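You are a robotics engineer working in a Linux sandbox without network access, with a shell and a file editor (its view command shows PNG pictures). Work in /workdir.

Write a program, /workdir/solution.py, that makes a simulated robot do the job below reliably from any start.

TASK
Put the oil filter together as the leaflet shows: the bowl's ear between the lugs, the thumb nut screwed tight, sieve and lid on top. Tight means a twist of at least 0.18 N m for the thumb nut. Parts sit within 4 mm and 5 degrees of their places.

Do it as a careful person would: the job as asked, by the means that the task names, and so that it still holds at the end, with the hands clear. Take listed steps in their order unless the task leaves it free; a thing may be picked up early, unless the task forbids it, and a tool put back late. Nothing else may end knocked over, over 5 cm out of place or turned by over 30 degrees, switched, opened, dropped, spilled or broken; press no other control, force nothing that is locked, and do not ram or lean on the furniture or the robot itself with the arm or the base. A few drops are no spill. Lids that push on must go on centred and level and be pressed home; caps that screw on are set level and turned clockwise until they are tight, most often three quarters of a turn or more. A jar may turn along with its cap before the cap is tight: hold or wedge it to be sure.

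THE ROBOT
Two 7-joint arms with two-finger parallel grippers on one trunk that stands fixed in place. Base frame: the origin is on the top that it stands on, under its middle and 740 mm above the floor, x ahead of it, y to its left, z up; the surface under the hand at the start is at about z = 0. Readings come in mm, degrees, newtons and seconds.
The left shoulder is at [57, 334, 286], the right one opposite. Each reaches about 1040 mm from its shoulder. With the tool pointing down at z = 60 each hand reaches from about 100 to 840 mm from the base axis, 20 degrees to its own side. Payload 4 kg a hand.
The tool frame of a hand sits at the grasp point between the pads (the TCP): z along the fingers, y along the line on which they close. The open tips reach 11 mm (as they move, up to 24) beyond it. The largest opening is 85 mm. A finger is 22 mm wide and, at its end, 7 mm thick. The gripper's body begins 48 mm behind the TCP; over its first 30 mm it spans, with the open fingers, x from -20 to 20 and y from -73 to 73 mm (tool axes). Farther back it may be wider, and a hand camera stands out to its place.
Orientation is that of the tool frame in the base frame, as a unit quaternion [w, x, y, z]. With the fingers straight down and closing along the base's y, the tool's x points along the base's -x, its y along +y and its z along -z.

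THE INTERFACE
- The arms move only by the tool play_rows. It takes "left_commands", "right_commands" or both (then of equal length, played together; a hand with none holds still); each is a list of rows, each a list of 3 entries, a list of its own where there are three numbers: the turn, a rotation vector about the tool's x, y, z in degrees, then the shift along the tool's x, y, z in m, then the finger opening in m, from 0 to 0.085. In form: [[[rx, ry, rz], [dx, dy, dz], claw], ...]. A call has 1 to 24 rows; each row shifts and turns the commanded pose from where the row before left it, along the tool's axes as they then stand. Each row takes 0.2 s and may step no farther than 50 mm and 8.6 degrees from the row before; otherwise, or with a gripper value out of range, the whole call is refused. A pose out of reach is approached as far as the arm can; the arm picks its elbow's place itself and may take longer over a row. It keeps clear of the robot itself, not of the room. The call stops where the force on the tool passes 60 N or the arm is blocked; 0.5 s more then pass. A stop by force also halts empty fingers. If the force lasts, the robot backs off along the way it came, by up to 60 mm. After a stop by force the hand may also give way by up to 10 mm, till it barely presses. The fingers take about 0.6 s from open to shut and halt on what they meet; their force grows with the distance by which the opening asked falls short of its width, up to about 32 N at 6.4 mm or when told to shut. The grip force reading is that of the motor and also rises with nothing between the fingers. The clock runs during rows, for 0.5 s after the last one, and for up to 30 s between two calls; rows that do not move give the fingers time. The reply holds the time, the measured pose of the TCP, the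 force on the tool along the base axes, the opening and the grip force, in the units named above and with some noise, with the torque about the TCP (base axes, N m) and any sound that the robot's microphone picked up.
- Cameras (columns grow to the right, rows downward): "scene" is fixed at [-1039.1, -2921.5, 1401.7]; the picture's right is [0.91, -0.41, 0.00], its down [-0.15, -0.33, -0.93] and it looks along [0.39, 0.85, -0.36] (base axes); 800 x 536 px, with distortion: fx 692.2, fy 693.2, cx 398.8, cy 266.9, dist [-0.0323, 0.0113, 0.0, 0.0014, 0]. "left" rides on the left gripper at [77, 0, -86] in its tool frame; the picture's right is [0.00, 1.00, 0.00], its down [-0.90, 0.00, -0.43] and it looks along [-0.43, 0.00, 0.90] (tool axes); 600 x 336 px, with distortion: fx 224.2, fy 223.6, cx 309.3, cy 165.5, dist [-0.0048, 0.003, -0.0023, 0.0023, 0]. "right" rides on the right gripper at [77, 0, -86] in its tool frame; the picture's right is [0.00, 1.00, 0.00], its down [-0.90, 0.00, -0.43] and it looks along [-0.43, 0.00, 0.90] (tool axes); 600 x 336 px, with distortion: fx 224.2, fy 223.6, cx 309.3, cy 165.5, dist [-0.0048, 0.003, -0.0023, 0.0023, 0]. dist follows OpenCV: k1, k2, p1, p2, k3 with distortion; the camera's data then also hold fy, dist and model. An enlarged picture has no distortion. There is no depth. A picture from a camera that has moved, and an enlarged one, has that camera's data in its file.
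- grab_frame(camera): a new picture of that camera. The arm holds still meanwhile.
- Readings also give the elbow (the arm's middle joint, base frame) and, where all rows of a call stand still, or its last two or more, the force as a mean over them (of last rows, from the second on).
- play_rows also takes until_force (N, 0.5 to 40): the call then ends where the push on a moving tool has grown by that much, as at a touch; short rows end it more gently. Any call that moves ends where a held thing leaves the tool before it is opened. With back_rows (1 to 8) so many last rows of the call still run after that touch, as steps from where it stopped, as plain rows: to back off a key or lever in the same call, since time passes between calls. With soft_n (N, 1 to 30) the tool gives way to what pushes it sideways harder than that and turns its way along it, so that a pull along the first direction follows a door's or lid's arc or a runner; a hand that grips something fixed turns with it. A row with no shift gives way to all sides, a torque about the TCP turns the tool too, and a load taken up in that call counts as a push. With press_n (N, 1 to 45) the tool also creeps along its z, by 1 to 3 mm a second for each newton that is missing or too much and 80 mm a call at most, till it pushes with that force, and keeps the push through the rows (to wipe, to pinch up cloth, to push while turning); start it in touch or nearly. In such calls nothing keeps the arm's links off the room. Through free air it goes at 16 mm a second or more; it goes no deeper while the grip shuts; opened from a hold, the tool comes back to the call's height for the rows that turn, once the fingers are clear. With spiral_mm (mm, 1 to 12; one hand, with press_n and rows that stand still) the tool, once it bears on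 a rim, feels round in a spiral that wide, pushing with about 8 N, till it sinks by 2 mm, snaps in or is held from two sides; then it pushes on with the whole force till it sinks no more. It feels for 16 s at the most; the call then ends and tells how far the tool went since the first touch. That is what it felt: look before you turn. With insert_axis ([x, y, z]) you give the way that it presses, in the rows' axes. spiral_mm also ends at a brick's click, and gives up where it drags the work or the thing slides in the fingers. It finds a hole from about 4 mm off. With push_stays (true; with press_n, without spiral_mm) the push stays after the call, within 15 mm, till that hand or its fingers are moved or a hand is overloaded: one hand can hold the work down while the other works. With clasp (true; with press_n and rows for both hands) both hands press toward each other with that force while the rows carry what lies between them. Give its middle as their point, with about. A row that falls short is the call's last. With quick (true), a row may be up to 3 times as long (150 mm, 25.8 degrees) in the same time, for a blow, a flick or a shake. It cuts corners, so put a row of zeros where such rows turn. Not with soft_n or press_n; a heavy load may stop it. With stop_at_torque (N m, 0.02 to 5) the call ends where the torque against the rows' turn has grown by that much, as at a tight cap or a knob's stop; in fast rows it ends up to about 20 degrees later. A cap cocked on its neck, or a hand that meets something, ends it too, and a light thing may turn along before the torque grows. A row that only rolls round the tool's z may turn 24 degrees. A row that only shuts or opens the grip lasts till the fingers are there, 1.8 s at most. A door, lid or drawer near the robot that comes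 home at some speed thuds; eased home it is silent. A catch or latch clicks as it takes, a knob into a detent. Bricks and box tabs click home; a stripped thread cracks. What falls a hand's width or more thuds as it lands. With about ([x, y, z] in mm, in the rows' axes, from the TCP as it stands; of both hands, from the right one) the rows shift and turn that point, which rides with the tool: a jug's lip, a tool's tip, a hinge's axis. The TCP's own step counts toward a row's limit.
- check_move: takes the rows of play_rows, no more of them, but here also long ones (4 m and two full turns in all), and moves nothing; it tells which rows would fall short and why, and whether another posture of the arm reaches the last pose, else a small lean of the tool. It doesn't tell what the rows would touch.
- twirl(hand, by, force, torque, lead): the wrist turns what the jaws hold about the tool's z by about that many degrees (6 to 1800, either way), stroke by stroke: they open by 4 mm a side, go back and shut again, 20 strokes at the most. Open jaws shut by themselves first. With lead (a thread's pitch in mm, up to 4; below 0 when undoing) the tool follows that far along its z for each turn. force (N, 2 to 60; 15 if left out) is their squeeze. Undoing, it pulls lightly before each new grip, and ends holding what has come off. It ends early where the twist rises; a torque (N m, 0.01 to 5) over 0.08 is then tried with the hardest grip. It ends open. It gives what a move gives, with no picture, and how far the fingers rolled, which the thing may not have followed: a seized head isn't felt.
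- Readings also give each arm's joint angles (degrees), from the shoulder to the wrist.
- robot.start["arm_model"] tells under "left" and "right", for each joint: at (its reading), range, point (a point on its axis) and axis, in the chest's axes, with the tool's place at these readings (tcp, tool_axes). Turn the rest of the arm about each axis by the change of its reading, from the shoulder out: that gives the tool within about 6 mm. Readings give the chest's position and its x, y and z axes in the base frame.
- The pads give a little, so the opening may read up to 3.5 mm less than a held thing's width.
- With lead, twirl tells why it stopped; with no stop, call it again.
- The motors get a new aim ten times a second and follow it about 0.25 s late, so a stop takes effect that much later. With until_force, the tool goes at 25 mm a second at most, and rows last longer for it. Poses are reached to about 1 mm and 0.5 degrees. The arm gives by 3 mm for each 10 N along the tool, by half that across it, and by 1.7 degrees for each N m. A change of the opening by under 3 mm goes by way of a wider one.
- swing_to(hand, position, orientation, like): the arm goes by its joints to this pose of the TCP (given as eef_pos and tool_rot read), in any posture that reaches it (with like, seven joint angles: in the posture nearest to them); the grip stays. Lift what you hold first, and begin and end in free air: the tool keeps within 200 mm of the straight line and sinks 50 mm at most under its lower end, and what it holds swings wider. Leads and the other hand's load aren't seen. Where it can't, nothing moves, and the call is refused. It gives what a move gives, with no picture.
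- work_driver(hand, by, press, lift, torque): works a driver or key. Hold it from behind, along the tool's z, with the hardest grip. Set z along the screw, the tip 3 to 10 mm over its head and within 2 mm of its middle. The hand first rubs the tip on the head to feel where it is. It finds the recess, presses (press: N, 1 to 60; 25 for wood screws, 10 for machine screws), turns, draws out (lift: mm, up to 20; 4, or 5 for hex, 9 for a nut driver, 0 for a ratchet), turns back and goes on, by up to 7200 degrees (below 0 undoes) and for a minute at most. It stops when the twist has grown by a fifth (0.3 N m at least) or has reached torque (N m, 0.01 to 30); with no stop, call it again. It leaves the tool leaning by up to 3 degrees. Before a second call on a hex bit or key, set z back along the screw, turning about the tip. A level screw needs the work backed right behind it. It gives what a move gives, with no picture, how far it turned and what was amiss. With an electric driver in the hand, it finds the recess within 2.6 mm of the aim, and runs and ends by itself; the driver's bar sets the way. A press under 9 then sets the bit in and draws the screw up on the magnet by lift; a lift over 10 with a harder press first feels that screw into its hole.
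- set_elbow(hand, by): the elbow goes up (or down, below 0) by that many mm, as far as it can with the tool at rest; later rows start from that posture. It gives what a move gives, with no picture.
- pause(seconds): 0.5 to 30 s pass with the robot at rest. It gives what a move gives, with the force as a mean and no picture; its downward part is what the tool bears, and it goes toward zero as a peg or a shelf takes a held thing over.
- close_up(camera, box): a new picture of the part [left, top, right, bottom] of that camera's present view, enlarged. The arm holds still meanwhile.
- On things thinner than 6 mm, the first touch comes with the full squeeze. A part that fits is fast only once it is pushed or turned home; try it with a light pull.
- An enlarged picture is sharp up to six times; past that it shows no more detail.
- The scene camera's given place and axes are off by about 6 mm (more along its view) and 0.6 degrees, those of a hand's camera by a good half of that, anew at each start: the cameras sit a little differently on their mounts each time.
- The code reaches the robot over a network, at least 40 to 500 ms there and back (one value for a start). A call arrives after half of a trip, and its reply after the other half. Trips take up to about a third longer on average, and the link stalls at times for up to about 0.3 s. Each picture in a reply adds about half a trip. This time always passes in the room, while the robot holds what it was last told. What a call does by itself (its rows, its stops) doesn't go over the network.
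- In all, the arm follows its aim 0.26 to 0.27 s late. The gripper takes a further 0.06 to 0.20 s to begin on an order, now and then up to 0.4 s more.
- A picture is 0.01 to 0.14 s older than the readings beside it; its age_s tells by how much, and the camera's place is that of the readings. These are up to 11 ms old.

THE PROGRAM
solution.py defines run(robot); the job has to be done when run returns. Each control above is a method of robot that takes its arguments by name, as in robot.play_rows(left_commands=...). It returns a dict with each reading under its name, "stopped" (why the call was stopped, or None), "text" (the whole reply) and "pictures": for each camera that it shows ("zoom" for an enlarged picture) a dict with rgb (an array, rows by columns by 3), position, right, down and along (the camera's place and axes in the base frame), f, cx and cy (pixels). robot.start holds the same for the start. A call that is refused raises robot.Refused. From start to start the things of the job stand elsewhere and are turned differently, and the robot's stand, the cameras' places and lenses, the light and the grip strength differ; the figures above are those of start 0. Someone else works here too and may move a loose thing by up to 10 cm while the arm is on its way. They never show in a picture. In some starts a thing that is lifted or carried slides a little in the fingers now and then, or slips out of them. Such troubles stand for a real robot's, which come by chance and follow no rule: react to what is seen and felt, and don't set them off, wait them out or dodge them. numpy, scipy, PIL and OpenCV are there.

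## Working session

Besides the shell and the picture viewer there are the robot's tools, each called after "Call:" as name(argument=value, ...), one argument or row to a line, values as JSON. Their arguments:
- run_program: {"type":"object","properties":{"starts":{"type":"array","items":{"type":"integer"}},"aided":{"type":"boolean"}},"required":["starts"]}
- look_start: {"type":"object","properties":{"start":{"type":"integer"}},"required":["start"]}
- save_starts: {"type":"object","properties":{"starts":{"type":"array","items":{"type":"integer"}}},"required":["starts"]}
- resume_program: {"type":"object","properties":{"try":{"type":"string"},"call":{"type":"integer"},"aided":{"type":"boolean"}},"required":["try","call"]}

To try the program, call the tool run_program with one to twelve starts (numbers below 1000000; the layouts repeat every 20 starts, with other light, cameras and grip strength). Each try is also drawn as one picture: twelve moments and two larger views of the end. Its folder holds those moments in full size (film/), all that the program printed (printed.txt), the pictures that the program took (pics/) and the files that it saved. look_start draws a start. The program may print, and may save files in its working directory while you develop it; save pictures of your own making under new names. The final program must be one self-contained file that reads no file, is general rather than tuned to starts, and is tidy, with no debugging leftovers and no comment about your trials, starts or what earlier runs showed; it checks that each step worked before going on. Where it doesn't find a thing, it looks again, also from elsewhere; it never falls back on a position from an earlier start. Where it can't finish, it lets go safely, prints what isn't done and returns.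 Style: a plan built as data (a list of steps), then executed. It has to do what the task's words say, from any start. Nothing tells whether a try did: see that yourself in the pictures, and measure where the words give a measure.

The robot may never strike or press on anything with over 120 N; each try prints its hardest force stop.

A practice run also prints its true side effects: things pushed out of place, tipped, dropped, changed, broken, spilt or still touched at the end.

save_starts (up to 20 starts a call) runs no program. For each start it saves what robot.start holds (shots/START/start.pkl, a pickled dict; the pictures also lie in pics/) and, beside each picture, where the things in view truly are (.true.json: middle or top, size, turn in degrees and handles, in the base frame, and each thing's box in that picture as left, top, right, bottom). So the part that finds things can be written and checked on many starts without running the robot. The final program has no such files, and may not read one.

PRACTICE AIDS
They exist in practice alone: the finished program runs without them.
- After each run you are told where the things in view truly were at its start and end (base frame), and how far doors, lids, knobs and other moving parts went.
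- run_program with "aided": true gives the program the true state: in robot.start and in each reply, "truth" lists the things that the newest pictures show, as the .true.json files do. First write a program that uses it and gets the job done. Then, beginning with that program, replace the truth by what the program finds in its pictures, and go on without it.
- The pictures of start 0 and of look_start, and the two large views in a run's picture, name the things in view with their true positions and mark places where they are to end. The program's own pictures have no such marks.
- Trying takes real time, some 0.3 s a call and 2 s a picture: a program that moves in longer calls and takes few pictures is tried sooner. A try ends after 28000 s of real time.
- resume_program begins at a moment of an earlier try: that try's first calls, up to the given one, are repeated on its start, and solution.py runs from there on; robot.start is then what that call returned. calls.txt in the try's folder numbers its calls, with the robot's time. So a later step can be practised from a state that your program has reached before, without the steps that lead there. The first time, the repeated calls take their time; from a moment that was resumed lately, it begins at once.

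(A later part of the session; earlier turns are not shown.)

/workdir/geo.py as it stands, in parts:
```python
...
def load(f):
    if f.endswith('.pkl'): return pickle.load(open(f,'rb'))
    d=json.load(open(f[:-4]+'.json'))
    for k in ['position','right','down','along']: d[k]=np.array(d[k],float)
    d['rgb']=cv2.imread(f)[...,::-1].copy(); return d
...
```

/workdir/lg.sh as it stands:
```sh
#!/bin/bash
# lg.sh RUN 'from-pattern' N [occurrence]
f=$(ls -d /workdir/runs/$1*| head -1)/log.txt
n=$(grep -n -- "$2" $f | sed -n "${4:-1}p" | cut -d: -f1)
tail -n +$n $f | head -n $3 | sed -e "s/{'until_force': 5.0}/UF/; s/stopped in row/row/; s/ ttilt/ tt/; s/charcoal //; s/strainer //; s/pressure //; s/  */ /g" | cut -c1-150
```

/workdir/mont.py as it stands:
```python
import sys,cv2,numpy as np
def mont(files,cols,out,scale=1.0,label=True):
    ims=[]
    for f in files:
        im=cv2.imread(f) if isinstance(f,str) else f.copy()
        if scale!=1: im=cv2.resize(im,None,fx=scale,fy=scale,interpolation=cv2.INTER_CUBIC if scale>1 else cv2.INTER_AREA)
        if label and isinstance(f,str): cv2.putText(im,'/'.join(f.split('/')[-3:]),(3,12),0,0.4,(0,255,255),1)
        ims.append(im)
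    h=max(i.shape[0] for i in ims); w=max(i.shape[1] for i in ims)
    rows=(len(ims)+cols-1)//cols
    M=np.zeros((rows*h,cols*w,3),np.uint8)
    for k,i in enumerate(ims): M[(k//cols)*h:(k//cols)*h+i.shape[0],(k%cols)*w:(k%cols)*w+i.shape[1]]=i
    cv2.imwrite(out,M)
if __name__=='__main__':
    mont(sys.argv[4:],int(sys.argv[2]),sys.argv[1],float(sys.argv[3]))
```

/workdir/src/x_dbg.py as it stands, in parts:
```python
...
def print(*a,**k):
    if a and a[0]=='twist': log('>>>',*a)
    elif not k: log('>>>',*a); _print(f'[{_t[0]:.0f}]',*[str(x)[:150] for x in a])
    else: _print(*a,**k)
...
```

Call:
run_program(
  starts=[58,59,60,61,62,63,64,65,66,68,69,70],
  aided=true,
)

```text
start 58: the program ran to its end; ended at 754 s after 311 calls; force stops 0; side effects: none; picture: runs/021_start58/film.png
truly, at the start (base frame, mm): oil pot middle [353.0, 133.0, 56.0], turned -172.0 degrees; strainer bowl middle [277.0, 373.0, 49.0], turned -6.0 degrees; felt disc middle [116.0, -110.0, 4.0], turned 78.0 degrees; pressure plate middle [566.0, -183.0, 7.0], turned -20.0 degrees; crumb sieve middle [443.0, 381.0, 21.0], turned -92.0 degrees; oil pot lid middle [334.0, -62.0, 27.0], turned -169.0 degrees; thumb nut middle [497.0, -211.0, 17.0], turned -90.0 degrees; beige prep board middle [365.0, -131.0, 7.0], turned -90.0 degrees; oil filter leaflet middle [630.0, 134.0, 133.0], turned -90.0 degrees; grey prep board middle [355.0, 384.0, 4.0], turned -92.0 degrees
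truly, at the end (base frame, mm): oil pot middle [353.0, 133.0, 56.0], turned -172.0 degrees; strainer bowl middle [351.0, 134.0, 85.0], turned -172.0 degrees; charcoal cartridge middle [364.0, 136.0, 67.0], turned -114.0 degrees; pressure plate middle [365.0, 135.0, 84.0], turned 20.0 degrees; crumb sieve middle [365.0, 136.0, 127.0], turned 48.0 degrees; oil pot lid middle [365.0, 135.0, 152.0], turned -148.0 degrees; thumb nut middle [364.0, 136.0, 100.0], turned 31.0 degrees
[637] The nut was tightened to 0.31 N m.
[754] The oil filter is put together.

start 59: the program ran to its end; ended at 779 s after 326 calls; force stops 0; side effects: none; picture: runs/021_start59/film.png
truly, at the start (base frame, mm): oil pot middle [164.0, 141.0, 56.0], turned 164.0 degrees; strainer bowl middle [294.0, 378.0, 49.0], turned 30.0 degrees; felt disc middle [74.0, -204.0, 4.0], turned 6.0 degrees; charcoal cartridge middle [431.0, -269.0, 17.0], turned -126.0 degrees; pressure plate middle [457.0, -27.0, 15.0], turned -70.0 degrees; crumb sieve middle [448.0, 365.0, 21.0], turned -92.0 degrees; oil pot lid middle [345.0, -76.0, 27.0], turned -90.0 degrees; thumb nut middle [497.0, -211.0, 17.0], turned -90.0 degrees; beige prep board middle [365.0, -131.0, 7.0], turned -90.0 degrees; oil filter leaflet middle [630.0, 134.0, 133.0], turned -90.0 degrees; grey prep board middle [361.0, 368.0, 4.0], turned -92.0 degrees
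truly, at the end (base frame, mm): oil pot middle [164.0, 142.0, 56.0], turned 164.0 degrees; strainer bowl middle [162.0, 141.0, 85.0], turned 162.0 degrees; felt disc middle [227.0, 30.0, 4.0], turned -24.0 degrees; crumb sieve middle [174.0, 138.0, 127.0], turned -169.0 degrees; oil pot lid middle [174.0, 139.0, 152.0], turned -63.0 degrees
[165] set the bowl in the pot, its ear between the lugs: the fingers missed the strainer bowl
[317] put the felt disc on the stud: the felt disc has left the fingers
[654] The nut was tightened to 0.66 N m.
[779] The oil filter is put together.

start 60: the program ran to its end; ended at 731 s after 307 calls; force stops 0; side effects: none; picture: runs/021_start60/film.png
truly, at the start (base frame, mm): oil pot middle [373.0, 264.0, 56.0], turned 169.0 degrees; strainer bowl middle [288.0, 480.0, 49.0], turned 31.0 degrees; felt disc middle [244.0, -224.0, 4.0], turned -48.0 degrees; pressure plate middle [467.0, 36.0, 15.0], turned 74.0 degrees; crumb sieve middle [442.0, 470.0, 21.0], turned -91.0 degrees; oil pot lid middle [345.0, 24.0, 27.0], turned -90.0 degrees; thumb nut middle [508.0, -118.0, 17.0], turned -70.0 degrees; beige prep board middle [365.0, -31.0, 7.0], turned -90.0 degrees; oil filter leaflet middle [630.0, 234.0, 133.0], turned -90.0 degrees; grey prep board middle [354.0, 471.0, 4.0], turned -91.0 degrees
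truly, at the end (base frame, mm): oil pot middle [373.0, 265.0, 56.0], turned 169.0 degrees; strainer bowl middle [371.0, 264.0, 85.0], turned 168.0 degrees; felt disc middle [385.0, 260.0, 52.0], turned 20.0 degrees; pressure plate middle [384.0, 261.0, 84.0], turned 100.0 degrees; crumb sieve middle [385.0, 262.0, 127.0], turned -118.0 degrees; oil pot lid middle [385.0, 262.0, 152.0], turned -57.0 degrees; thumb nut middle [384.0, 261.0, 100.0], turned 42.0 degrees; grey prep board middle [354.0, 471.0, 4.0], turned -91.0 degrees
[624] The nut was tightened to 0.39 N m.
[731] The oil filter is put together.

start 61: the program ran to its end; ended at 751 s after 312 calls; force stops 0; side effects: none; picture: runs/021_start61/film.png
truly, at the start (base frame, mm): oil pot middle [374.0, 230.0, 56.0], turned 2.0 degrees; strainer bowl middle [278.0, 485.0, 49.0], turned 42.0 degrees; felt disc middle [189.0, -111.0, 9.0], turned -123.0 degrees; charcoal cartridge middle [434.0, -233.0, 11.0], turned -123.0 degrees; pressure plate middle [312.0, -219.0, 7.0], turned 85.0 degrees; crumb sieve middle [432.0, 504.0, 21.0], turned -80.0 degrees; oil pot lid middle [345.0, 24.0, 27.0], turned -90.0 degrees; thumb nut middle [514.0, -34.0, 17.0], turned -116.0 degrees; oil filter leaflet middle [630.0, 234.0, 133.0], turned -90.0 degrees; grey prep board middle [345.0, 489.0, 4.0], turned -80.0 degrees; beige prep board middle [365.0, -31.0, 7.0], turned -90.0 degrees
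truly, at the end (base frame, mm): oil pot middle [373.0, 230.0, 56.0], turned 2.0 degrees; strainer bowl middle [375.0, 231.0, 85.0], turned 1.0 degrees; felt disc middle [362.0, 231.0, 52.0], turned -63.0 degrees; charcoal cartridge middle [362.0, 231.0, 67.0], turned -79.0 degrees; pressure plate middle [361.0, 231.0, 84.0], turned 114.0 degrees; crumb sieve middle [361.0, 233.0, 127.0], turned 56.0 degrees; oil pot lid middle [361.0, 233.0, 152.0], turned -59.0 degrees; thumb nut middle [361.0, 231.0, 100.0], turned -24.0 degrees; grey prep board middle [345.0, 489.0, 4.0], turned -80.0 degrees
[633] The nut was tightened to 0.43 N m.
[751] The oil filter is put together.

start 62: the program ran to its end; ended at 844 s after 320 calls; force stops 0; side effects: none; picture: runs/021_start62/film.png
truly, at the start (base frame, mm): oil pot middle [252.0, 265.0, 56.0], turned -169.0 degrees; strainer bowl middle [272.0, 524.0, 49.0], turned 26.0 degrees; felt disc middle [193.0, 8.0, 10.0], turned 47.0 degrees; charcoal cartridge middle [256.0, -150.0, 19.0], turned 116.0 degrees; pressure plate middle [602.0, -122.0, 7.0], turned -154.0 degrees; crumb sieve middle [425.0, 501.0, 21.0], turned -96.0 degrees; oil pot lid middle [345.0, 24.0, 27.0], turned -90.0 degrees; thumb nut middle [501.0, -22.0, 17.0], turned 152.0 degrees; oil filter leaflet middle [630.0, 234.0, 133.0], turned -90.0 degrees; grey prep board middle [338.0, 510.0, 4.0], turned -96.0 degrees; beige prep board middle [365.0, -31.0, 7.0], turned -90.0 degrees
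truly, at the end (base frame, mm): oil pot middle [254.0, 263.0, 56.0], turned -171.0 degrees; strainer bowl middle [252.0, 263.0, 85.0], turned -171.0 degrees; felt disc middle [265.0, 265.0, 52.0], turned 103.0 degrees; charcoal cartridge middle [265.0, 265.0, 67.0], turned -155.0 degrees; crumb sieve middle [266.0, 264.0, 127.0], turned -117.0 degrees; oil pot lid middle [265.0, 264.0, 152.0], turned -65.0 degrees; thumb nut middle [266.0, 265.0, 100.0], turned -29.0 degrees; grey prep board middle [338.0, 510.0, 4.0], turned -96.0 degrees
[709] The nut was tightened to 0.36 N m.
[844] The oil filter is put together.

start 63: the program ran to its end; ended at 850 s after 368 calls; force stops 0; side effects: none; picture: runs/021_start63/film.png
truly, at the start (base frame, mm): oil pot middle [401.0, 135.0, 56.0], turned -131.0 degrees; strainer bowl middle [253.0, 415.0, 49.0], turned 96.0 degrees; felt disc middle [233.0, -236.0, 12.0], turned -48.0 degrees; charcoal cartridge middle [478.0, -312.0, 11.0], turned -134.0 degrees; pressure plate middle [446.0, -179.0, 15.0], turned -177.0 degrees; crumb sieve middle [430.0, 398.0, 21.0], turned -94.0 degrees; oil pot lid middle [345.0, -76.0, 27.0], turned -90.0 degrees; thumb nut middle [516.0, -156.0, 17.0], turned 162.0 degrees; oil filter leaflet middle [633.0, 147.0, 133.0], turned -90.0 degrees; beige prep board middle [365.0, -131.0, 7.0], turned -90.0 degrees; grey prep board middle [342.0, 405.0, 4.0], turned -94.0 degrees
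truly, at the end (base frame, mm): oil pot middle [403.0, 134.0, 56.0], turned -133.0 degrees; strainer bowl middle [403.0, 132.0, 85.0], turned -135.0 degrees; crumb sieve middle [412.0, 141.0, 127.0], turned -142.0 degrees; oil pot lid middle [413.0, 141.0, 152.0], turned -75.0 degrees; grey prep board middle [342.0, 405.0, 4.0], turned -94.0 degrees
[182] set the bowl in the pot, its ear between the lugs: the strainer bowl has left the fingers
[733] The nut was tightened to 0.45 N m.
[850] The oil filter is put together.

start 64: the program ran to its end; ended at 843 s after 383 calls; force stops 0; side effects: none; picture: runs/021_start64/film.png
truly, at the start (base frame, mm): oil pot middle [332.0, 263.0, 56.0], turned -173.0 degrees; strainer bowl middle [289.0, 538.0, 49.0], turned 26.0 degrees; felt disc middle [228.0, 97.0, 12.0], turned -88.0 degrees; charcoal cartridge middle [270.0, -246.0, 11.0], turned 84.0 degrees; pressure plate middle [485.0, -186.0, 11.0], turned 24.0 degrees; crumb sieve middle [442.0, 514.0, 21.0], turned -96.0 degrees; oil pot lid middle [345.0, 24.0, 27.0], turned -90.0 degrees; thumb nut middle [490.0, -51.0, 17.0], turned 33.0 degrees; beige prep board middle [365.0, -31.0, 7.0], turned -90.0 degrees; oil filter leaflet middle [630.0, 234.0, 133.0], turned -90.0 degrees; grey prep board middle [354.0, 524.0, 4.0], turned -96.0 degrees
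truly, at the end (base frame, mm): oil pot middle [332.0, 264.0, 56.0], turned -174.0 degrees; strainer bowl middle [330.0, 263.0, 85.0], turned -175.0 degrees; crumb sieve middle [344.0, 263.0, 127.0], turned -135.0 degrees; oil pot lid middle [345.0, 263.0, 152.0], turned -68.0 degrees; grey prep board middle [354.0, 524.0, 4.0], turned -96.0 degrees
[294] put the cartridge on the stud: the charcoal cartridge has left the fingers
[633] The nut was tightened to 0.33 N m.
[709] put the lid on: the oil pot lid has left the fingers
[742] put the lid on: the oil pot lid has left the fingers
[776] put the lid on: the oil pot lid has left the fingers
[843] The oil filter is put together.

start 65: the program ran to its end; ended at 702 s after 318 calls; force stops 0; side effects: none; picture: runs/021_start65/film.png
truly, at the start (base frame, mm): oil pot middle [345.0, 184.0, 56.0], turned -103.0 degrees; strainer bowl middle [225.0, 430.0, 49.0], turned 34.0 degrees; felt disc middle [418.0, -49.0, 12.0], turned 2.0 degrees; charcoal cartridge middle [551.0, -95.0, 11.0], turned 1.0 degrees; pressure plate middle [377.0, -270.0, 7.0], turned -178.0 degrees; crumb sieve middle [379.0, 427.0, 21.0], turned -88.0 degrees; oil pot lid middle [295.0, -26.0, 27.0], turned -90.0 degrees; thumb nut middle [447.0, -161.0, 17.0], turned -90.0 degrees; oil filter leaflet middle [580.0, 184.0, 133.0], turned -90.0 degrees; beige prep board middle [315.0, -81.0, 7.0], turned -90.0 degrees; grey prep board middle [291.0, 425.0, 4.0], turned -88.0 degrees
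truly, at the end (base frame, mm): oil pot middle [345.0, 184.0, 56.0], turned -103.0 degrees; strainer bowl middle [346.0, 183.0, 85.0], turned -105.0 degrees; felt disc middle [349.0, 195.0, 52.0], turned 14.0 degrees; crumb sieve middle [348.0, 195.0, 127.0], turned -135.0 degrees; oil pot lid middle [348.0, 196.0, 152.0], turned -59.0 degrees; grey prep board middle [291.0, 425.0, 4.0], turned -88.0 degrees
[601] The nut was tightened to 0.35 N m.
[702] The oil filter is put together.

start 66: the program ran to its end; ended at 827 s after 312 calls; force stops 0; side effects: none; picture: runs/021_start66/film.png
truly, at the start (base frame, mm): oil pot middle [256.0, 260.0, 56.0], turned 178.0 degrees; strainer bowl middle [278.0, 533.0, 49.0], turned 28.0 degrees; felt disc middle [469.0, -231.0, 4.0], turned 46.0 degrees; charcoal cartridge middle [124.0, 1.0, 11.0], turned -18.0 degrees; pressure plate middle [371.0, -171.0, 12.0], turned -140.0 degrees; crumb sieve middle [431.0, 515.0, 21.0], turned -94.0 degrees; oil pot lid middle [326.0, 22.0, 27.0], turned -62.0 degrees; thumb nut middle [501.0, -48.0, 17.0], turned 26.0 degrees; oil filter leaflet middle [630.0, 234.0, 133.0], turned -90.0 degrees; beige prep board middle [365.0, -31.0, 7.0], turned -90.0 degrees; grey prep board middle [344.0, 522.0, 4.0], turned -94.0 degrees
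truly, at the end (base frame, mm): oil pot middle [256.0, 260.0, 56.0], turned 178.0 degrees; strainer bowl middle [255.0, 261.0, 85.0], turned 178.0 degrees; charcoal cartridge middle [268.0, 261.0, 67.0], turned -32.0 degrees; pressure plate middle [268.0, 261.0, 84.0], turned -94.0 degrees; crumb sieve middle [268.0, 260.0, 127.0], turned -124.0 degrees; oil pot lid middle [268.0, 260.0, 152.0], turned -33.0 degrees; thumb nut middle [268.0, 261.0, 100.0], turned -165.0 degrees; grey prep board middle [344.0, 522.0, 4.0], turned -94.0 degrees
[694] The nut was tightened to 0.32 N m.
[827] The oil filter is put together.

start 68: the program ran to its end; ended at 750 s after 310 calls; force stops 0; side effects: none; picture: runs/021_start68/film.png
truly, at the start (base frame, mm): oil pot middle [227.0, 238.0, 56.0], turned -4.0 degrees; strainer bowl middle [174.0, 462.0, 49.0], turned 172.0 degrees; felt disc middle [103.0, 60.0, 12.0], turned -132.0 degrees; charcoal cartridge middle [301.0, -89.0, 19.0], turned -52.0 degrees; pressure plate middle [312.0, -233.0, 7.0], turned -34.0 degrees; crumb sieve middle [342.0, 515.0, 21.0], turned -88.0 degrees; oil pot lid middle [245.0, 24.0, 27.0], turned -90.0 degrees; thumb nut middle [406.0, -92.0, 17.0], turned -104.0 degrees; oil filter leaflet middle [530.0, 234.0, 133.0], turned -90.0 degrees; beige prep board middle [265.0, -31.0, 7.0], turned -90.0 degrees; grey prep board middle [254.0, 511.0, 4.0], turned -88.0 degrees
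truly, at the end (base frame, mm): oil pot middle [225.0, 236.0, 56.0], turned -1.0 degrees; strainer bowl middle [228.0, 236.0, 85.0], turned -3.0 degrees; charcoal cartridge middle [214.0, 237.0, 67.0], turned 7.0 degrees; pressure plate middle [214.0, 236.0, 84.0], turned 14.0 degrees; crumb sieve middle [214.0, 237.0, 127.0], turned 134.0 degrees; oil pot lid middle [215.0, 237.0, 152.0], turned -62.0 degrees; thumb nut middle [214.0, 237.0, 100.0], turned 31.0 degrees; grey prep board middle [254.0, 511.0, 4.0], turned -88.0 degrees
[630] The nut was tightened to 0.36 N m.
[750] The oil filter is put together.

start 69: the program ran to its end; ended at 867 s after 351 calls; force stops 0; side effects: none; picture: runs/021_start69/film.png
truly, at the start (base frame, mm): oil pot middle [254.0, 234.0, 56.0], turned -96.0 degrees; strainer bowl middle [196.0, 495.0, 49.0], turned 32.0 degrees; felt disc middle [119.0, -128.0, 12.0], turned -167.0 degrees; charcoal cartridge middle [484.0, -68.0, 11.0], turned 6.0 degrees; crumb sieve middle [351.0, 488.0, 21.0], turned -90.0 degrees; oil pot lid middle [238.0, 28.0, 27.0], turned -91.0 degrees; thumb nut middle [369.0, -55.0, 17.0], turned 54.0 degrees; grey prep board middle [263.0, 488.0, 4.0], turned -90.0 degrees; oil filter leaflet middle [530.0, 234.0, 133.0], turned -90.0 degrees; beige prep board middle [257.0, -28.0, 7.0], turned -91.0 degrees
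truly, at the end (base frame, mm): oil pot middle [254.0, 235.0, 56.0], turned -97.0 degrees; strainer bowl middle [255.0, 233.0, 85.0], turned -98.0 degrees; charcoal cartridge middle [257.0, 247.0, 67.0], turned 45.0 degrees; crumb sieve middle [258.0, 245.0, 127.0], turned -113.0 degrees; oil pot lid middle [257.0, 244.0, 152.0], turned -54.0 degrees; grey prep board middle [263.0, 488.0, 4.0], turned -90.0 degrees
[730] The nut was tightened to 0.33 N m.
[867] The oil filter is put together.

start 70: the program ran to its end; ended at 489 s after 198 calls; force stops 0; side effects: none; picture: runs/021_start70/film.png
truly, at the start (base frame, mm): oil pot middle [301.0, 238.0, 56.0], turned 116.0 degrees; strainer bowl middle [299.0, 530.0, 49.0], turned -89.0 degrees; felt disc middle [66.0, -108.0, 4.0], turned 98.0 degrees; charcoal cartridge middle [640.0, -174.0, 11.0], turned -117.0 degrees; pressure plate middle [229.0, 58.0, 15.0], turned -175.0 degrees; crumb sieve middle [445.0, 521.0, 21.0], turned -92.0 degrees; oil pot lid middle [345.0, 24.0, 27.0], turned -90.0 degrees; thumb nut middle [496.0, -52.0, 17.0], turned 88.0 degrees; oil filter leaflet middle [630.0, 234.0, 133.0], turned -90.0 degrees; grey prep board middle [357.0, 524.0, 4.0], turned -92.0 degrees; beige prep board middle [365.0, -31.0, 7.0], turned -90.0 degrees
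truly, at the end (base frame, mm): oil pot middle [301.0, 238.0, 56.0], turned 116.0 degrees; strainer bowl middle [300.0, 240.0, 85.0], turned 116.0 degrees; felt disc middle [306.0, 228.0, 52.0], turned 171.0 degrees; pressure plate middle [229.0, 58.0, 15.0], turned -175.0 degrees; crumb sieve middle [445.0, 521.0, 21.0], turned -92.0 degrees; oil pot lid middle [345.0, 24.0, 27.0], turned -90.0 degrees; thumb nut middle [496.0, -52.0, 17.0], turned 88.0 degrees; grey prep board middle [357.0, 524.0, 4.0], turned -92.0 degrees
[384] put the pressure plate on the stud: the left hand was held up: it fell short
[398] put the pressure plate on the stud: the left hand was held up: it fell short
[412] put the pressure plate on the stud: the left hand was held up: it fell short
[425] put the pressure plate on the stud: the left hand was held up: it fell short
[439] put the pressure plate on the stud: the left hand was held up: it fell short
[453] put the pressure plate on the stud: the left hand was held up: it fell short
[467] put the pressure plate on the stud: the left hand was held up: it fell short
[480] put the pressure plate on the stud: the left hand was held up: it fell short
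[489] Not done: put the pressure plate on the stud; start the thumb nut on the stud; screw the thumb nut tight; set the sieve on the bowl; put the lid on; t
```

```bash
cd /workdir; ./lg.sh 021_start59 'place felt' 28 | grep -v "spin bowl\|close_up\|miss"; echo ....; ./lg.sh 021_start70 'pick pressure' 40 | grep -v "spin bowl\|close_up"; echo ....;  grep -B7 "has left the fingers" runs/021_start64/log.txt runs/021_start63/log.txt -h | grep -v "close_up\|miss\|spin " | sed -e "s/{'until_force': 5.0}/UF/; s/  */ /g" | cut -c1-170
```

```text
place felt disc
sight_base felt disc 
 #127 l play 22 t=316.9 [196.2 122.3 176.5] roll 60 lean 9.8 w 0.2 F [-0.6 0.1 -0.5] T [0.02 0.02 0.01] STOP row 22 (left hand): the held thing left t
 text ["left joints allow a turn about the tool's z of: [330.0, -130.0]", 'heard: thud', 'row 22 (left hand): the held thing left the tool; the comman
>>> put the felt disc on the stud: the felt disc has left the fingers
let_go
 #128 l play 1 t=318.5 [196.4 122. 176.5] roll 60 lean 9.8 w 7.8 F [-0.5 0. -0.1] T [0.01 0.01 0.02] 
 #129 l play 1 t=319.4 [196.4 122. 176.5] roll 60 lean 9.8 w 7.8 F [ 0. -0.6 -0.7] T [0. 0. 0.01] 
sits felt disc
study bowl
 #130 l play 1 t=321.4 [196.4 122. 176.5] roll 60 lean 9.8 w 85.1 F [ 0.3 -0.2 0.2] T [-0.03 -0.01 -0.02] 
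 #131 l play 8 t=323.6 [160.7 135.7 268.2] roll 63 lean 0.3 w 85.1 F [ 0.8 0.5 -0.2] T [0.01 0. 0. ] 
 fit bowl [174.76 136.08 43.49] tilt 0.2 spin 164.43 sup 0.83 seen 1.00 err [ 0.6 -1.2 -0.5] tt 0 tyaw 164.0
 fit bowl [174.52 136.09 43.38] tilt 0.0 spin 164.43 sup 0.83 seen 1.00 err [ 0.5 -1.2 -0.6] tt 0 tyaw 164.0
 fit felt disc [174.92 135.72 48.76] tilt 0.3 spin 164.43 sup 0.54 seen 1.00 err [-52.1 105.7 48.8] tt 0 tyaw -24.0
 -> sits True
pick cartridge
hover cartridge
 #133 l play 24 t=332.2 [230.8 600.7 380.3] roll 2 lean 0.5 w 85.1 F [ 0.5 -0.6 -0.2] T [-0.02 0.02 -0.01] 
study cartridge
 #134 r play 15 t=335.9 [ 380.7 -279.5 163.1] roll -0 lean 14.9 w 85.3 F [ 0.3 -0.6 0.1] T [-0.01 0. -0.04] 
....
pick plate
hover plate
 #146 r play 24 t=366.3 [ 316.9 -406. 357.7] roll -19 lean 0.2 w 84.8 F [ 0.6 -0.7 -0.3] T [0.01 0.01 0. ] 
 #147 r play 9 t=368.9 [ 228.1 -600.2 381.6] roll -2 lean 0.5 w 84.8 F [ 0.6 -0.8 -0.5] T [-0.05 0.02 0. ] 
 miss [-1.9 -0.2 1.6] [ 0.1 0.5 -0.2]
study plate
 #148 l play 24 t=374.4 [257.9 146.7 185.9] roll -47 lean 13.5 w 84.6 F [ 0.9 -0.4 -0.2] T [-0.02 0. 0. ] 
 #149 l play 3 t=375.8 [238.3 106.4 157.3] roll -52 lean 15.1 w 84.6 F [ 0.3 -0.6 0.3] T [ 0.03 -0.01 -0.01] 
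 miss [-1.3 -0.1 0. ] [-0. 0.2 -0.1]
 fit plate [229.05 58.26 7.08] tilt 0.2 spin 5.18 sup 0.95 seen 1.00 err [ 0.1 0.3 -1.4] tt 0 tyaw -175.0
 fit plate [229.07 58.27 7.08] tilt 0.0 spin 5.17 sup 0.96 seen 1.00 err [ 0.1 0.3 -1.4] tt 0 tyaw -175.0
plan_grasp plate 
 -> left [229.07 58.27 34.78] roll -2 lean 0 0.6s
 #151 l set_ 0 {'hand': 'left', 'by': 300} t=380.1 [238.2 106.6 157.1] roll -52 lean 15.1 w 84.6 F [-0.2 0.3 -0.7] T [ 0.02 0.02 -0.01] 
 #152 l play 12 t=383.6 [231.7 62.7 167.4] roll -7 lean 1.7 w 84.6 F [ 0.6 -0.4 -0.4] T [ 0.01 -0.01 -0.01] 
>>> put the plate on the stud: the left hand was held up: it fell short
let_go
 #153 l play 1 t=384.5 [231.8 62.9 167.5] roll -7 lean 1.6 w 84.6 F [-0.1 -0.2 0.5] T [ 0.01 -0.03 -0.01] 
 miss [0.1 0.2 0.1] [ 0. -0.2 0. ]
pick plate
hover plate
study plate
 #154 l set_ 0 {'hand': 'left', 'by': 300} t=385.7 [231.7 63. 167.5] roll -7 lean 1.6 w 84.6 F [0.5 0.8 0.1] T [0.03 0.01 0.01] 
 #155 l play 9 t=388.2 [239.3 107.1 156.7] roll -52 lean 15.0 w 84.6 F [ 0.2 0.2 -0.1] T [0.03 0. 0. ] 
 miss [-1.1 0.1 1.4] [0. 0. 0.1]
 fit plate [229.27 58.28 7.01] tilt 0.2 spin 5.17 sup 0.96 seen 1.00 err [ 0.3 0.3 -1.5] tt 0 tyaw -175.0
 fit plate [229.28 58.28 7.06] tilt 0.0 spin 5.17 sup 0.96 seen 1.00 err [ 0.3 0.3 -1.4] tt 0 tyaw -175.0
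plan_grasp plate 
 -> left [229.28 58.28 34.76] roll -2 lean 0 0.2s
 #157 l set_ 0 {'hand': 'left', 'by': 300} t=394.2 [239.5 107.1 155.6] roll -52 lean 15.0 w 84.6 F [-0.3 -0.8 0. ] T [ 0.01 -0.03 0. ] 
 #158 l play 12 t=397.6 [231.4 62.8 166.8] roll -7 lean 1.8 w 84.6 F [1.3 1. 0.1] T [ 0. -0.02 -0.02] 
>>> put the plate on the stud: the left hand was held up: it fell short
let_go
 #159 l play 1 t=398.5 [231.5 62.8 166.8] roll -7 lean 1.8 w 84.6 F [-0.3 -0.2 0.2] T [ 0.01 -0.01 0. ] 
 miss [0.1 0. 0. ] [0. 0. 0.]
pick plate
hover plate
study plate
....
 #122 r play 2 t=289.3 [ 273.5 -245.4 49.4] roll -6 lean 9.9 w 52.6 F [-0.1 0.7 0.4] T [0.01 0.01 0. ] 
place charcoal cartridge
sight_base charcoal cartridge 
 #124 r play 24 t=293.9 [307. -17.2 113.2] roll -43 lean 9.2 w 0.0 F [-0.2 0.5 0.8] T [-0.01 0.02 -0.01] STOP stopped in row 13 (right hand): the held thing left the tool
>>> put the cartridge on the stud: the charcoal cartridge has left the fingers
--
place oil pot lid
sight_base oil pot lid 
 #308 l play 19 t=708.7 [352. 117.2 213.3] roll -4 lean 0.2 w 0.0 F [ 0.7 0.2 -0.7] T [-0.02 -0.01 -0.02] STOP stopped in row 9 (left hand): the held thing left the tool;
 text ["left joints allow a turn about the tool's z of: [250.0, -190.0]", 'heard: thud', 'stopped in row 9 (left hand): the held thing left the tool; the commanded pose i
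>>> put the lid on: the oil pot lid has left the fingers
--
place oil pot lid
sight_base oil pot lid 
 #327 l play 19 t=742.0 [352. 115.9 212.6] roll -4 lean 0.3 w 0.1 F [-0.6 0. 0.8] T [0.02 0.04 0.02] STOP stopped in row 9 (left hand): the held thing left the tool; the 
 text ["left joints allow a turn about the tool's z of: [180.0, -250.0]", 'heard: thud', 'stopped in row 9 (left hand): the held thing left the tool; the commanded pose i
>>> put the lid on: the oil pot lid has left the fingers
--
place oil pot lid
sight_base oil pot lid 
 #346 l play 19 t=775.9 [356.1 182.3 214.7] roll -8 lean 0.5 w 0.0 F [0.5 0. 1.3] T [0. 0.01 0.01] STOP stopped in row 12 (left hand): the held thing left the tool; the c
 text ["left joints allow a turn about the tool's z of: [160.0, -260.0]", 'heard: thud', 'stopped in row 12 (left hand): the held thing left the tool; the commanded pose 
>>> put the lid on: the oil pot lid has left the fingers
--
place strainer bowl
sight_base strainer bowl 
 #72 l play 24 t=181.8 [320.3 409.7 151.5] roll 89 lean 0.2 w 0.1 F [ 0.4 -0.1 0.4] T [-0.04 -0.02 -0.03] STOP stopped in row 7 (left hand): the held thing left the tool;
>>> set the bowl in the pot, its ear between the lugs: the strainer bowl has left the fingers
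```

```bash
cd /workdir && ./lg.sh 021_start64 'pick oil pot lid' 150 | grep -v "spin bowl\|close_up\|miss\|text" | grep "play\|>>>\|fit oil" | grep -v " w 8[45]" | cut -c1-135 | head -60; grep -h "play 1 t" runs/02*/log.txt | awk '{for(i=1;i<=NF;i++) if($i=="w" && $(i+1)>24 && $(i+1)<29.5) printf "%s ",$(i+1)}'
```

```text
 fit oil pot lid [344.97 24.58 8.21] tilt 0.4 spin 0.00 sup 0.98 seen 1.00 err [-0. 0.5 -0.3] tt 0 tyaw -90.0
 fit oil pot lid [344.98 24.58 8.21] tilt 0.0 spin 0.00 sup 0.97 seen 1.00 err [-0. 0.6 -0.3] tt 0 tyaw -90.0
 fit oil pot lid [345.06 24.73 7.82] tilt 0.2 spin 0.00 sup 0.91 seen 1.00 err [ 0.1 0.7 -0.7] tt 0 tyaw -90.0
 fit oil pot lid [345.08 24.71 7.96] tilt 0.0 spin 0.00 sup 0.91 seen 1.00 err [ 0.1 0.7 -0.5] tt 0 tyaw -90.0
 #302 l play 1 t=698.6 [345.4 24.6 113.4] roll 2 lean 0.2 w 39.3 F [ 0.2 0.7 -0.3] T [ 0.02 -0.01 0.02] 
 #303 l play 1 t=699.5 [344.4 24.3 78.9] roll 2 lean 0.0 w 39.3 F [-0.6 -0.9 -0.1] T [-0.02 -0.03 0.02] 
 #304 l play 12 UF t=702.6 [346.2 25.7 55.7] roll 2 lean 0.0 w 39.3 F [ 0.6 1.4 -0.4] T [ 0. -0.01 -0.01] 
 #305 l play 1 t=703.9 [346.1 25.4 56. ] roll 2 lean 0.2 w 27.2 F [-0.7 -0.3 0.2] T [0.02 0. 0. ] 
 #306 l play 2 t=705.0 [346.2 25.9 75.7] roll 2 lean 0.2 w 27.2 F [-0.5 0.6 -0.4] T [ 0. -0.01 0.01] 
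 fit oil pot lid [345.86 25.49 27.59] tilt 0.1 spin -45.05 sup 0.88 seen 0.73 err [-0.1 0.5 0.1] tt 0 tyaw -90.0
 #308 l play 19 t=708.7 [352. 117.2 213.3] roll -4 lean 0.2 w 0.0 F [ 0.7 0.2 -0.7] T [-0.02 -0.01 -0.02] STOP row 9 (left hand): the h
>>> put the lid on: the oil pot lid has left the fingers
 #309 l play 1 t=709.8 [351.9 116.7 213.2] roll -4 lean 0.2 w 7.8 F [ 1. 0. -0.8] T [-0.02 -0.05 0. ] 
 #310 l play 1 t=710.7 [351.9 116.6 213.2] roll -4 lean 0.2 w 7.8 F [-0.4 0.1 0. ] T [ 0.02 -0.02 0.01] 
 fit oil pot lid [350.6 111.47 8.23] tilt 3.5 spin -39.97 sup 0.10 seen 1.00 err [ 1.9 82.3 -0.3] tt 0 tyaw -90.0
 fit oil pot lid [347.98 29.78 7.87] tilt 0.2 spin -0.00 sup 0.90 seen 1.00 err [ 0. -0.2 -0.6] tt 0 tyaw -90.0
 fit oil pot lid [347.98 29.81 7.97] tilt 0.0 spin -0.00 sup 0.90 seen 1.00 err [-0. -0.2 -0.5] tt 0 tyaw -90.0
 fit oil pot lid [347.96 29.99 8.06] tilt 0.3 spin -0.00 sup 0.93 seen 1.00 err [ 0. 0. -0.4] tt 0 tyaw -90.0
 fit oil pot lid [347.95 29.99 8.07] tilt 0.0 spin 0.00 sup 0.95 seen 1.00 err [-0.1 -0. -0.4] tt 0 tyaw -90.0
 fit oil pot lid [347.9 30.15 7.65] tilt 0.4 spin 0.00 sup 0.91 seen 1.00 err [-0. 0. -0.9] tt 0 tyaw -90.0
 fit oil pot lid [347.95 30.1 7.95] tilt 0.0 spin -0.00 sup 0.87 seen 1.00 err [-0.1 0.1 -0.6] tt 0 tyaw -90.0
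 #321 l play 1 t=731.5 [348. 29.1 113. ] roll 1 lean 0.1 w 39.0 F [-0.9 0.1 -0.3] T [-0.03 -0.01 0.01] 
 #322 l play 1 t=732.6 [347.6 30.1 79.1] roll 1 lean 0.3 w 39.0 F [-0.6 0.3 -0.3] T [ 0.01 -0.02 -0.03] 
 #323 l play 12 UF t=735.7 [347.5 30.4 56.1] roll 1 lean 0.3 w 39.0 F [0.6 0.2 0. ] T [0.03 0.02 0.01] 
 #324 l play 1 t=736.8 [347.5 30.6 56.1] roll 1 lean 0.3 w 27.5 F [0.4 0.1 0.2] T [0.05 0. 0.01] 
 #325 l play 3 t=738.2 [348.1 30.7 76.7] roll 1 lean 0.2 w 27.5 F [ 0.2 0.7 -1.3] T [-0.04 -0.01 -0.01] 
 fit oil pot lid [348.45 30.42 28.35] tilt 0.2 spin -45.30 sup 0.86 seen 0.73 err [-0.5 0.4 -0.2] tt 0 tyaw -90.0
 #327 l play 19 t=742.0 [352. 115.9 212.6] roll -4 lean 0.3 w 0.1 F [-0.6 0. 0.8] T [0.02 0.04 0.02] STOP row 9 (left hand): the held t
>>> put the lid on: the oil pot lid has left the fingers
 #328 l play 1 t=743.4 [351.5 115.2 212.7] roll -4 lean 0.3 w 8.1 F [ 0.1 -0.2 0.1] T [ 0. -0.02 0.01] 
 #329 l play 1 t=744.2 [351.5 115.2 212.7] roll -4 lean 0.3 w 8.1 F [ 0.2 0.5 -0.2] T [ 0.02 -0.03 0.01] 
 fit oil pot lid [345.44 112.75 6.36] tilt 1.9 spin -40.34 sup 0.13 seen 1.00 err [-2.9 82.2 -2.2] tt 0 tyaw -91.0
 fit oil pot lid [347.67 31.17 7.91] tilt 0.3 spin -0.00 sup 0.89 seen 1.00 err [-0.3 0.2 -0.6] tt 0 tyaw -91.0
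 fit oil pot lid [347.66 31.2 8.03] tilt 0.0 spin 0.00 sup 0.89 seen 1.00 err [-0.3 0.2 -0.5] tt 0 tyaw -91.0
 fit oil pot lid [347.65 31.04 7.81] tilt 0.3 spin -0.00 sup 0.93 seen 1.00 err [-0.4 -0.1 -0.7] tt 0 tyaw -91.0
 fit oil pot lid [347.65 31.06 7.82] tilt 0.0 spin 0.00 sup 0.96 seen 1.00 err [-0.3 0.1 -0.7] tt 0 tyaw -91.0
 fit oil pot lid [347.75 31.3 7.76] tilt 0.3 spin 0.00 sup 0.91 seen 1.00 err [-0.2 0.2 -0.7] tt 0 tyaw -91.0
 fit oil pot lid [347.77 31.26 7.97] tilt 0.0 spin 0.00 sup 0.89 seen 1.00 err [-0.2 0.3 -0.5] tt 0 tyaw -91.0
 #340 l play 1 t=765.1 [346.8 29.9 113.3] roll 1 lean 0.3 w 38.9 F [0.1 0.2 0. ] T [ 0.03 0.03 -0.04] 
 #341 l play 1 t=766.0 [347.5 30.9 79.3] roll 1 lean 0.3 w 38.9 F [-0.5 -0.5 0.2] T [ 0.03 -0.01 0. ] 
 #342 l play 12 UF t=769.1 [348. 31.2 55.5] roll 1 lean 0.3 w 38.9 F [0.5 0.3 0.3] T [ 0.01 -0.02 0.01] 
 #343 l play 1 t=770.2 [348.2 31.4 55.5] roll 1 lean 0.4 w 27.3 F [0.7 0. 0.3] T [-0.01 -0.01 0.04] 
 #344 l play 3 t=771.5 [348.5 31.6 75.8] roll 1 lean 0.4 w 27.3 F [-0.8 -0.7 -0.6] T [ 0.02 -0.02 -0.01] 
 fit oil pot lid [348.2 31.73 28.61] tilt 0.1 spin -44.87 sup 0.87 seen 0.73 err [0.2 0.7 0.1] tt 0 tyaw -91.0
 #346 l play 19 t=775.9 [356.1 182.3 214.7] roll -8 lean 0.5 w 0.0 F [0.5 0. 1.3] T [0. 0.01 0.01] STOP row 12 (left hand): the held th
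>>> put the lid on: the oil pot lid has left the fingers
 #347 l play 1 t=777.6 [355.7 181. 214.4] roll -8 lean 0.5 w 8.2 F [ 0.1 -0.2 0.2] T [ 0.04 -0.01 -0.04] 
 #348 l play 1 t=778.5 [355.7 181. 214.4] roll -8 lean 0.5 w 8.2 F [0.5 0.9 0.2] T [-0.01 0.04 -0.02] 
 fit oil pot lid [361.54 175.37 3.65] tilt 11.2 spin -34.40 sup 0.23 seen 1.00 err [ 12.6 101. -5.2] tt 0 tyaw -89.0
 fit oil pot lid [349.31 78.37 8. ] tilt 0.3 spin -0.00 sup 0.89 seen 1.00 err [ 0.4 0.5 -0.5] tt 0 tyaw -89.0
 fit oil pot lid [349.31 78.44 8.21] tilt 0.0 spin 0.00 sup 0.89 seen 1.00 err [ 0.3 0.4 -0.3] tt 0 tyaw -89.0
 fit oil pot lid [349.37 78.68 8.18] tilt 0.3 spin -0.00 sup 0.93 seen 1.00 err [ 0.3 0.6 -0.3] tt 0 tyaw -89.0
 fit oil pot lid [349.37 78.7 8.15] tilt 0.0 spin 0.00 sup 0.96 seen 1.00 err [ 0.4 0.7 -0.3] tt 0 tyaw -89.0
```

```bash
cd /workdir && cat fv.py && python3 fv.py 021_start59 132 && ls runs/021_start70 | head -5; grep -n "joint" runs/021_start70/calls.txt | head -3; tail -n +150 runs/021_start70/calls.txt | head -4 | cut -c1-400
```

```text
# fv.py RUN n n ... : pictures with the fits drawn in
exec(open('/workdir/dev.py').read())
def fits(run):
    f=open(glob.glob(f'/workdir/runs/{run}*')[0]+'/fits.pkl','rb'); o=[]
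    while True:
        try: o.append(pickle.load(f))
        except EOFError: return o
if __name__=='__main__':
    run=sys.argv[1]; F=fits(run); ims=[]
    for n in map(int,sys.argv[2:]):
        v=V(f'{run}/p{n:03d}'); im=v.rgb[...,::-1].copy(); last={}
        for f in F:
            if f[0]==n: last[f[1]]=f
        for k,f in enumerate(last.values()):
            v.free=f[10]; draw(v,np.vstack(BYNAME[f[1]].edges),Pose(f[6],f[7]),im,[(0,255,0),(0,0,255)][k%2]); cv2.putText(im,f'{f[1]} {f[8]:.2f}',(3,30+14*k),0,0.45,(0,255,255),1)
        cv2.putText(im,f'{run}/{n}',(3,14),0,0.5,(0,255,255),1); ims.append(im)
    mont(ims,2 if len(ims)<=4 else 3,'v/a.png',1.4 if len(ims)<=4 else 1)
calls.txt
film
film.png
fits.pkl
log.txt
150 376.0 s close_up
151 380.1 s set_elbow
152 383.6 s play_rows
153 384.5 s play_rows
```

View /workdir/v/a.png

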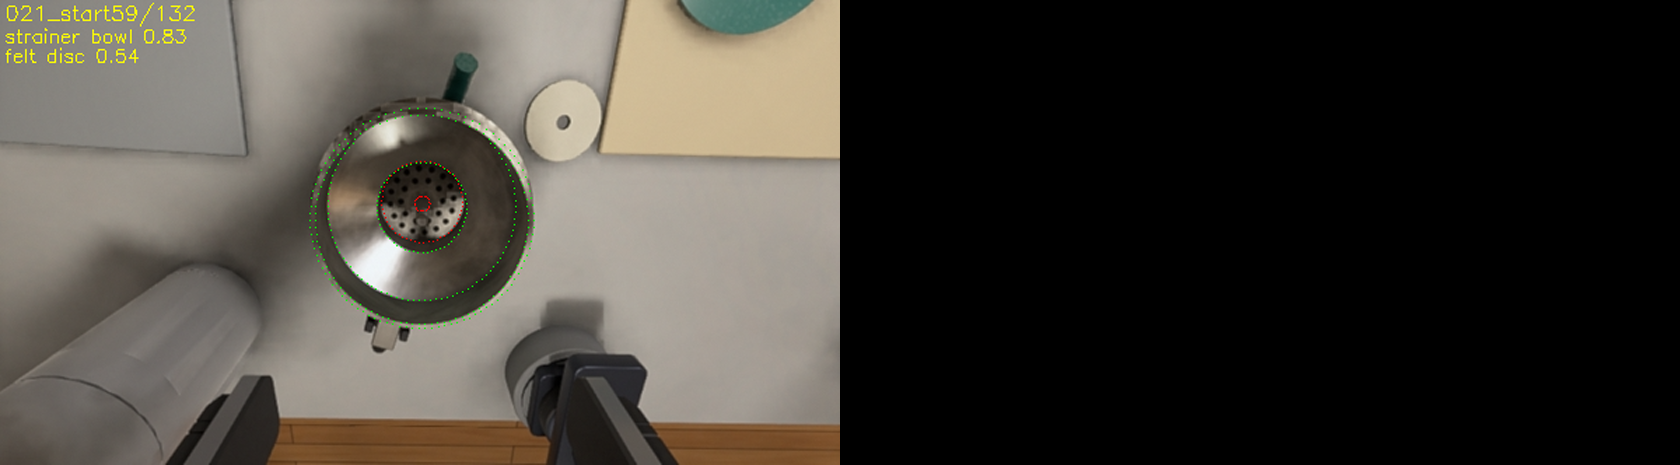

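```bash
cd /workdir && cat dev.py; ls runs/021_start70/film runs/021_start70/pics | head -30; python3 - <<'E'
import pickle,numpy as np
s=pickle.load(open('/workdir/shots/0/start.pkl','rb')) if __import__('os').path.exists('/workdir/shots/0/start.pkl') else None
print(s['arm_model'] if s else None)
E
```

```text
import pickle,time,glob,sys,json,os
for f in ('a_base','b_parts','c_view'): exec(open(f'/workdir/src/{f}.py').read())
from mont import mont
MR=np.array([-0.02,0.35,-4.22,0.16,-0.19,-0.84]); ML=np.array([-1.2,-2.13,0.76,0.21,0.04,0.17])
def P(f):
    a,b=f.split('/'); return pickle.load(open(glob.glob(f'/workdir/runs/{a}*')[0]+'/'+b+'.pkl','rb'))
def V(f,m=None,w=85):
    p=P(f); v=View(p,p['mount'] if m is None else m,p.get('width',w)); v.p=p; return v
def draw(v,edges,pose,im=None,col=(0,255,0)):
    if im is None:
        im=v.rgb[...,::-1].copy(); cs,_=cv2.findContours(v.free,cv2.RETR_LIST,cv2.CHAIN_APPROX_SIMPLE); cv2.drawContours(im,cs,-1,(255,0,0),1)
    px=v.project(pose.place(edges[:,:3])); ok=unhidden(v,edges,pose)&v.sees(px)
    for u,w in px[ok]: im[int(round(w)),int(round(u))]=col
    return im
def show(f): return f'{f.pose.at.round(2)} tilt {f.pose.tilt:.1f} spin {f.pose.spin:.2f} sup {f.support:.2f} seen {f.seen:.2f}'
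def pics(run,nums,cols=2,out='v/a.png',scale=1.0):
    ims=[]
    for n in nums:
        im=np.ascontiguousarray(P(f'{run}/p{n:03d}')['rgb'][...,::-1]); cv2.putText(im,f'{run}/{n}',(3,14),0,0.5,(0,255,255),1); ims.append(im)
    mont(ims,cols,out,scale)
np.set_printoptions(suppress=True,precision=2,linewidth=170)
BYNAME={p.name:p for p in PARTS}
def true_pose(t):
    p=BYNAME[t['name']]; c=np.array(t['centre'],float); y=t['yaw']
    if p is POT: c=c-12.2*level(y)-UP*56
    elif p is BOWL: c=c-13.5*level(y)-UP*41
    else: c=c-UP*p.height/2
    return Pose(c,turn([0,0,y]))
def dataset():
    M=pickle.load(open('/workdir/mounts.pkl','rb'))
    for d in sorted(glob.glob('/workdir/runs/015_*')):
        idx,T=pickle.load(open(d+'/idx.pkl','rb')); r=d.split('/')[-1]
        def get(n,cal=True,r=r):
            p=P(f'{r}/p{n:03d}'); return V(f'{r}/p{n:03d}',M[r,p['side']] if cal else np.zeros(6))
        yield r,idx,T,get
runs/021_start70/film:
00_0s.png
01_27s.png
02_48s.png
03_78s.png
04_105s.png
05_135s.png
06_167s.png
07_213s.png
08_275s.png
09_344s.png
10_412s.png
11_489s.png

runs/021_start70/pics:
000_left.json
000_left.png
000_right.json
000_right.png
000_scene.json
000_scene.png
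007_right.json
007_right.png
010_right.json
010_right.png
011_zoom.json
011_zoom.png
017_zoom.json
017_zoom.png
020_zoom.json
{'left': {'at': [-39.95, 32.71, -76.85, 89.17, 31.97, 83.65, 141.48], 'range': [[-175.0, 175.0], [-126.0, 126.0], [-175.0, 175.0], [2.0, 145.0], [-175.0, 175.0], [-117.0, 117.0], [-175.0, 175.0]], 'point': [[60.0, 330.0, -128.3], [56.5, 334.1, 0.0], [139.6, 412.0, 177.1], [223.7, 480.5, 357.4], [382.7, 347.1, 337.7], [465.0, 281.5, 326.0], [464.9, 281.3, 158.5]], 'axis': [[0.0, 0.0, -1.0], [-0.6421, 0.7666, 0.0], [0.4143, 0.347, 0.8414], [0.4821, 0.7005, -0.5262], [0.7779, -0.6186, -0.1107], [0.6224, 0.7827, 0.0], [-0.0001, 0.0, -1.0]], 'slides': [False, False, False, False, False, False, False], 'tcp': [464.9, 281.3, 16.5], 'tool_axes': [[-1.0, -0.0004, 0.0001], [-0.0004, 1.0, 0.0], [-0.0001, 0.0, -1.0]]}, 'right': {'at': [37.16, 23.66, 3.98, 66.15, -1.61, 90.17, 146.5], 'range': [[-175.0, 175.0], [-126.0, 126.0], [-175.0, 175.0], [2.0, 145.0], [-175.0, 175.0], [-117.0, 117.0], [-175.0, 175.0]], 'point': [[60.0, -330.0, -128.3], [63.2, -334.3, 0.0], [134.4, -288.4, 192.7], [198.1, -232.1, 385.3], [368.4, -111.6, 386.0], [456.6, -53.0, 386.4], [456.7, -52.7, 219.0]], 'axis': [[0.0, 0.0, 1.0], [-0.6041, 0.7969, 0.0], [-0.3198, -0.2424, -0.9159], [-0.5519, 0.8334, -0.0279], [-0.8337, -0.5522, -0.0042], [-0.5522, 0.8337, 0.0002], [-0.001, -0.0009, 1.0]], 'slides': [False, False, False, False, False, False, False], 'tcp': [456.8, -52.6, 76.9], 'tool_axes': [[-1.0, -0.0003, -0.001], [-0.0003, 1.0, 0.0009], [0.001, 0.0009, -1.0]]}}
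```

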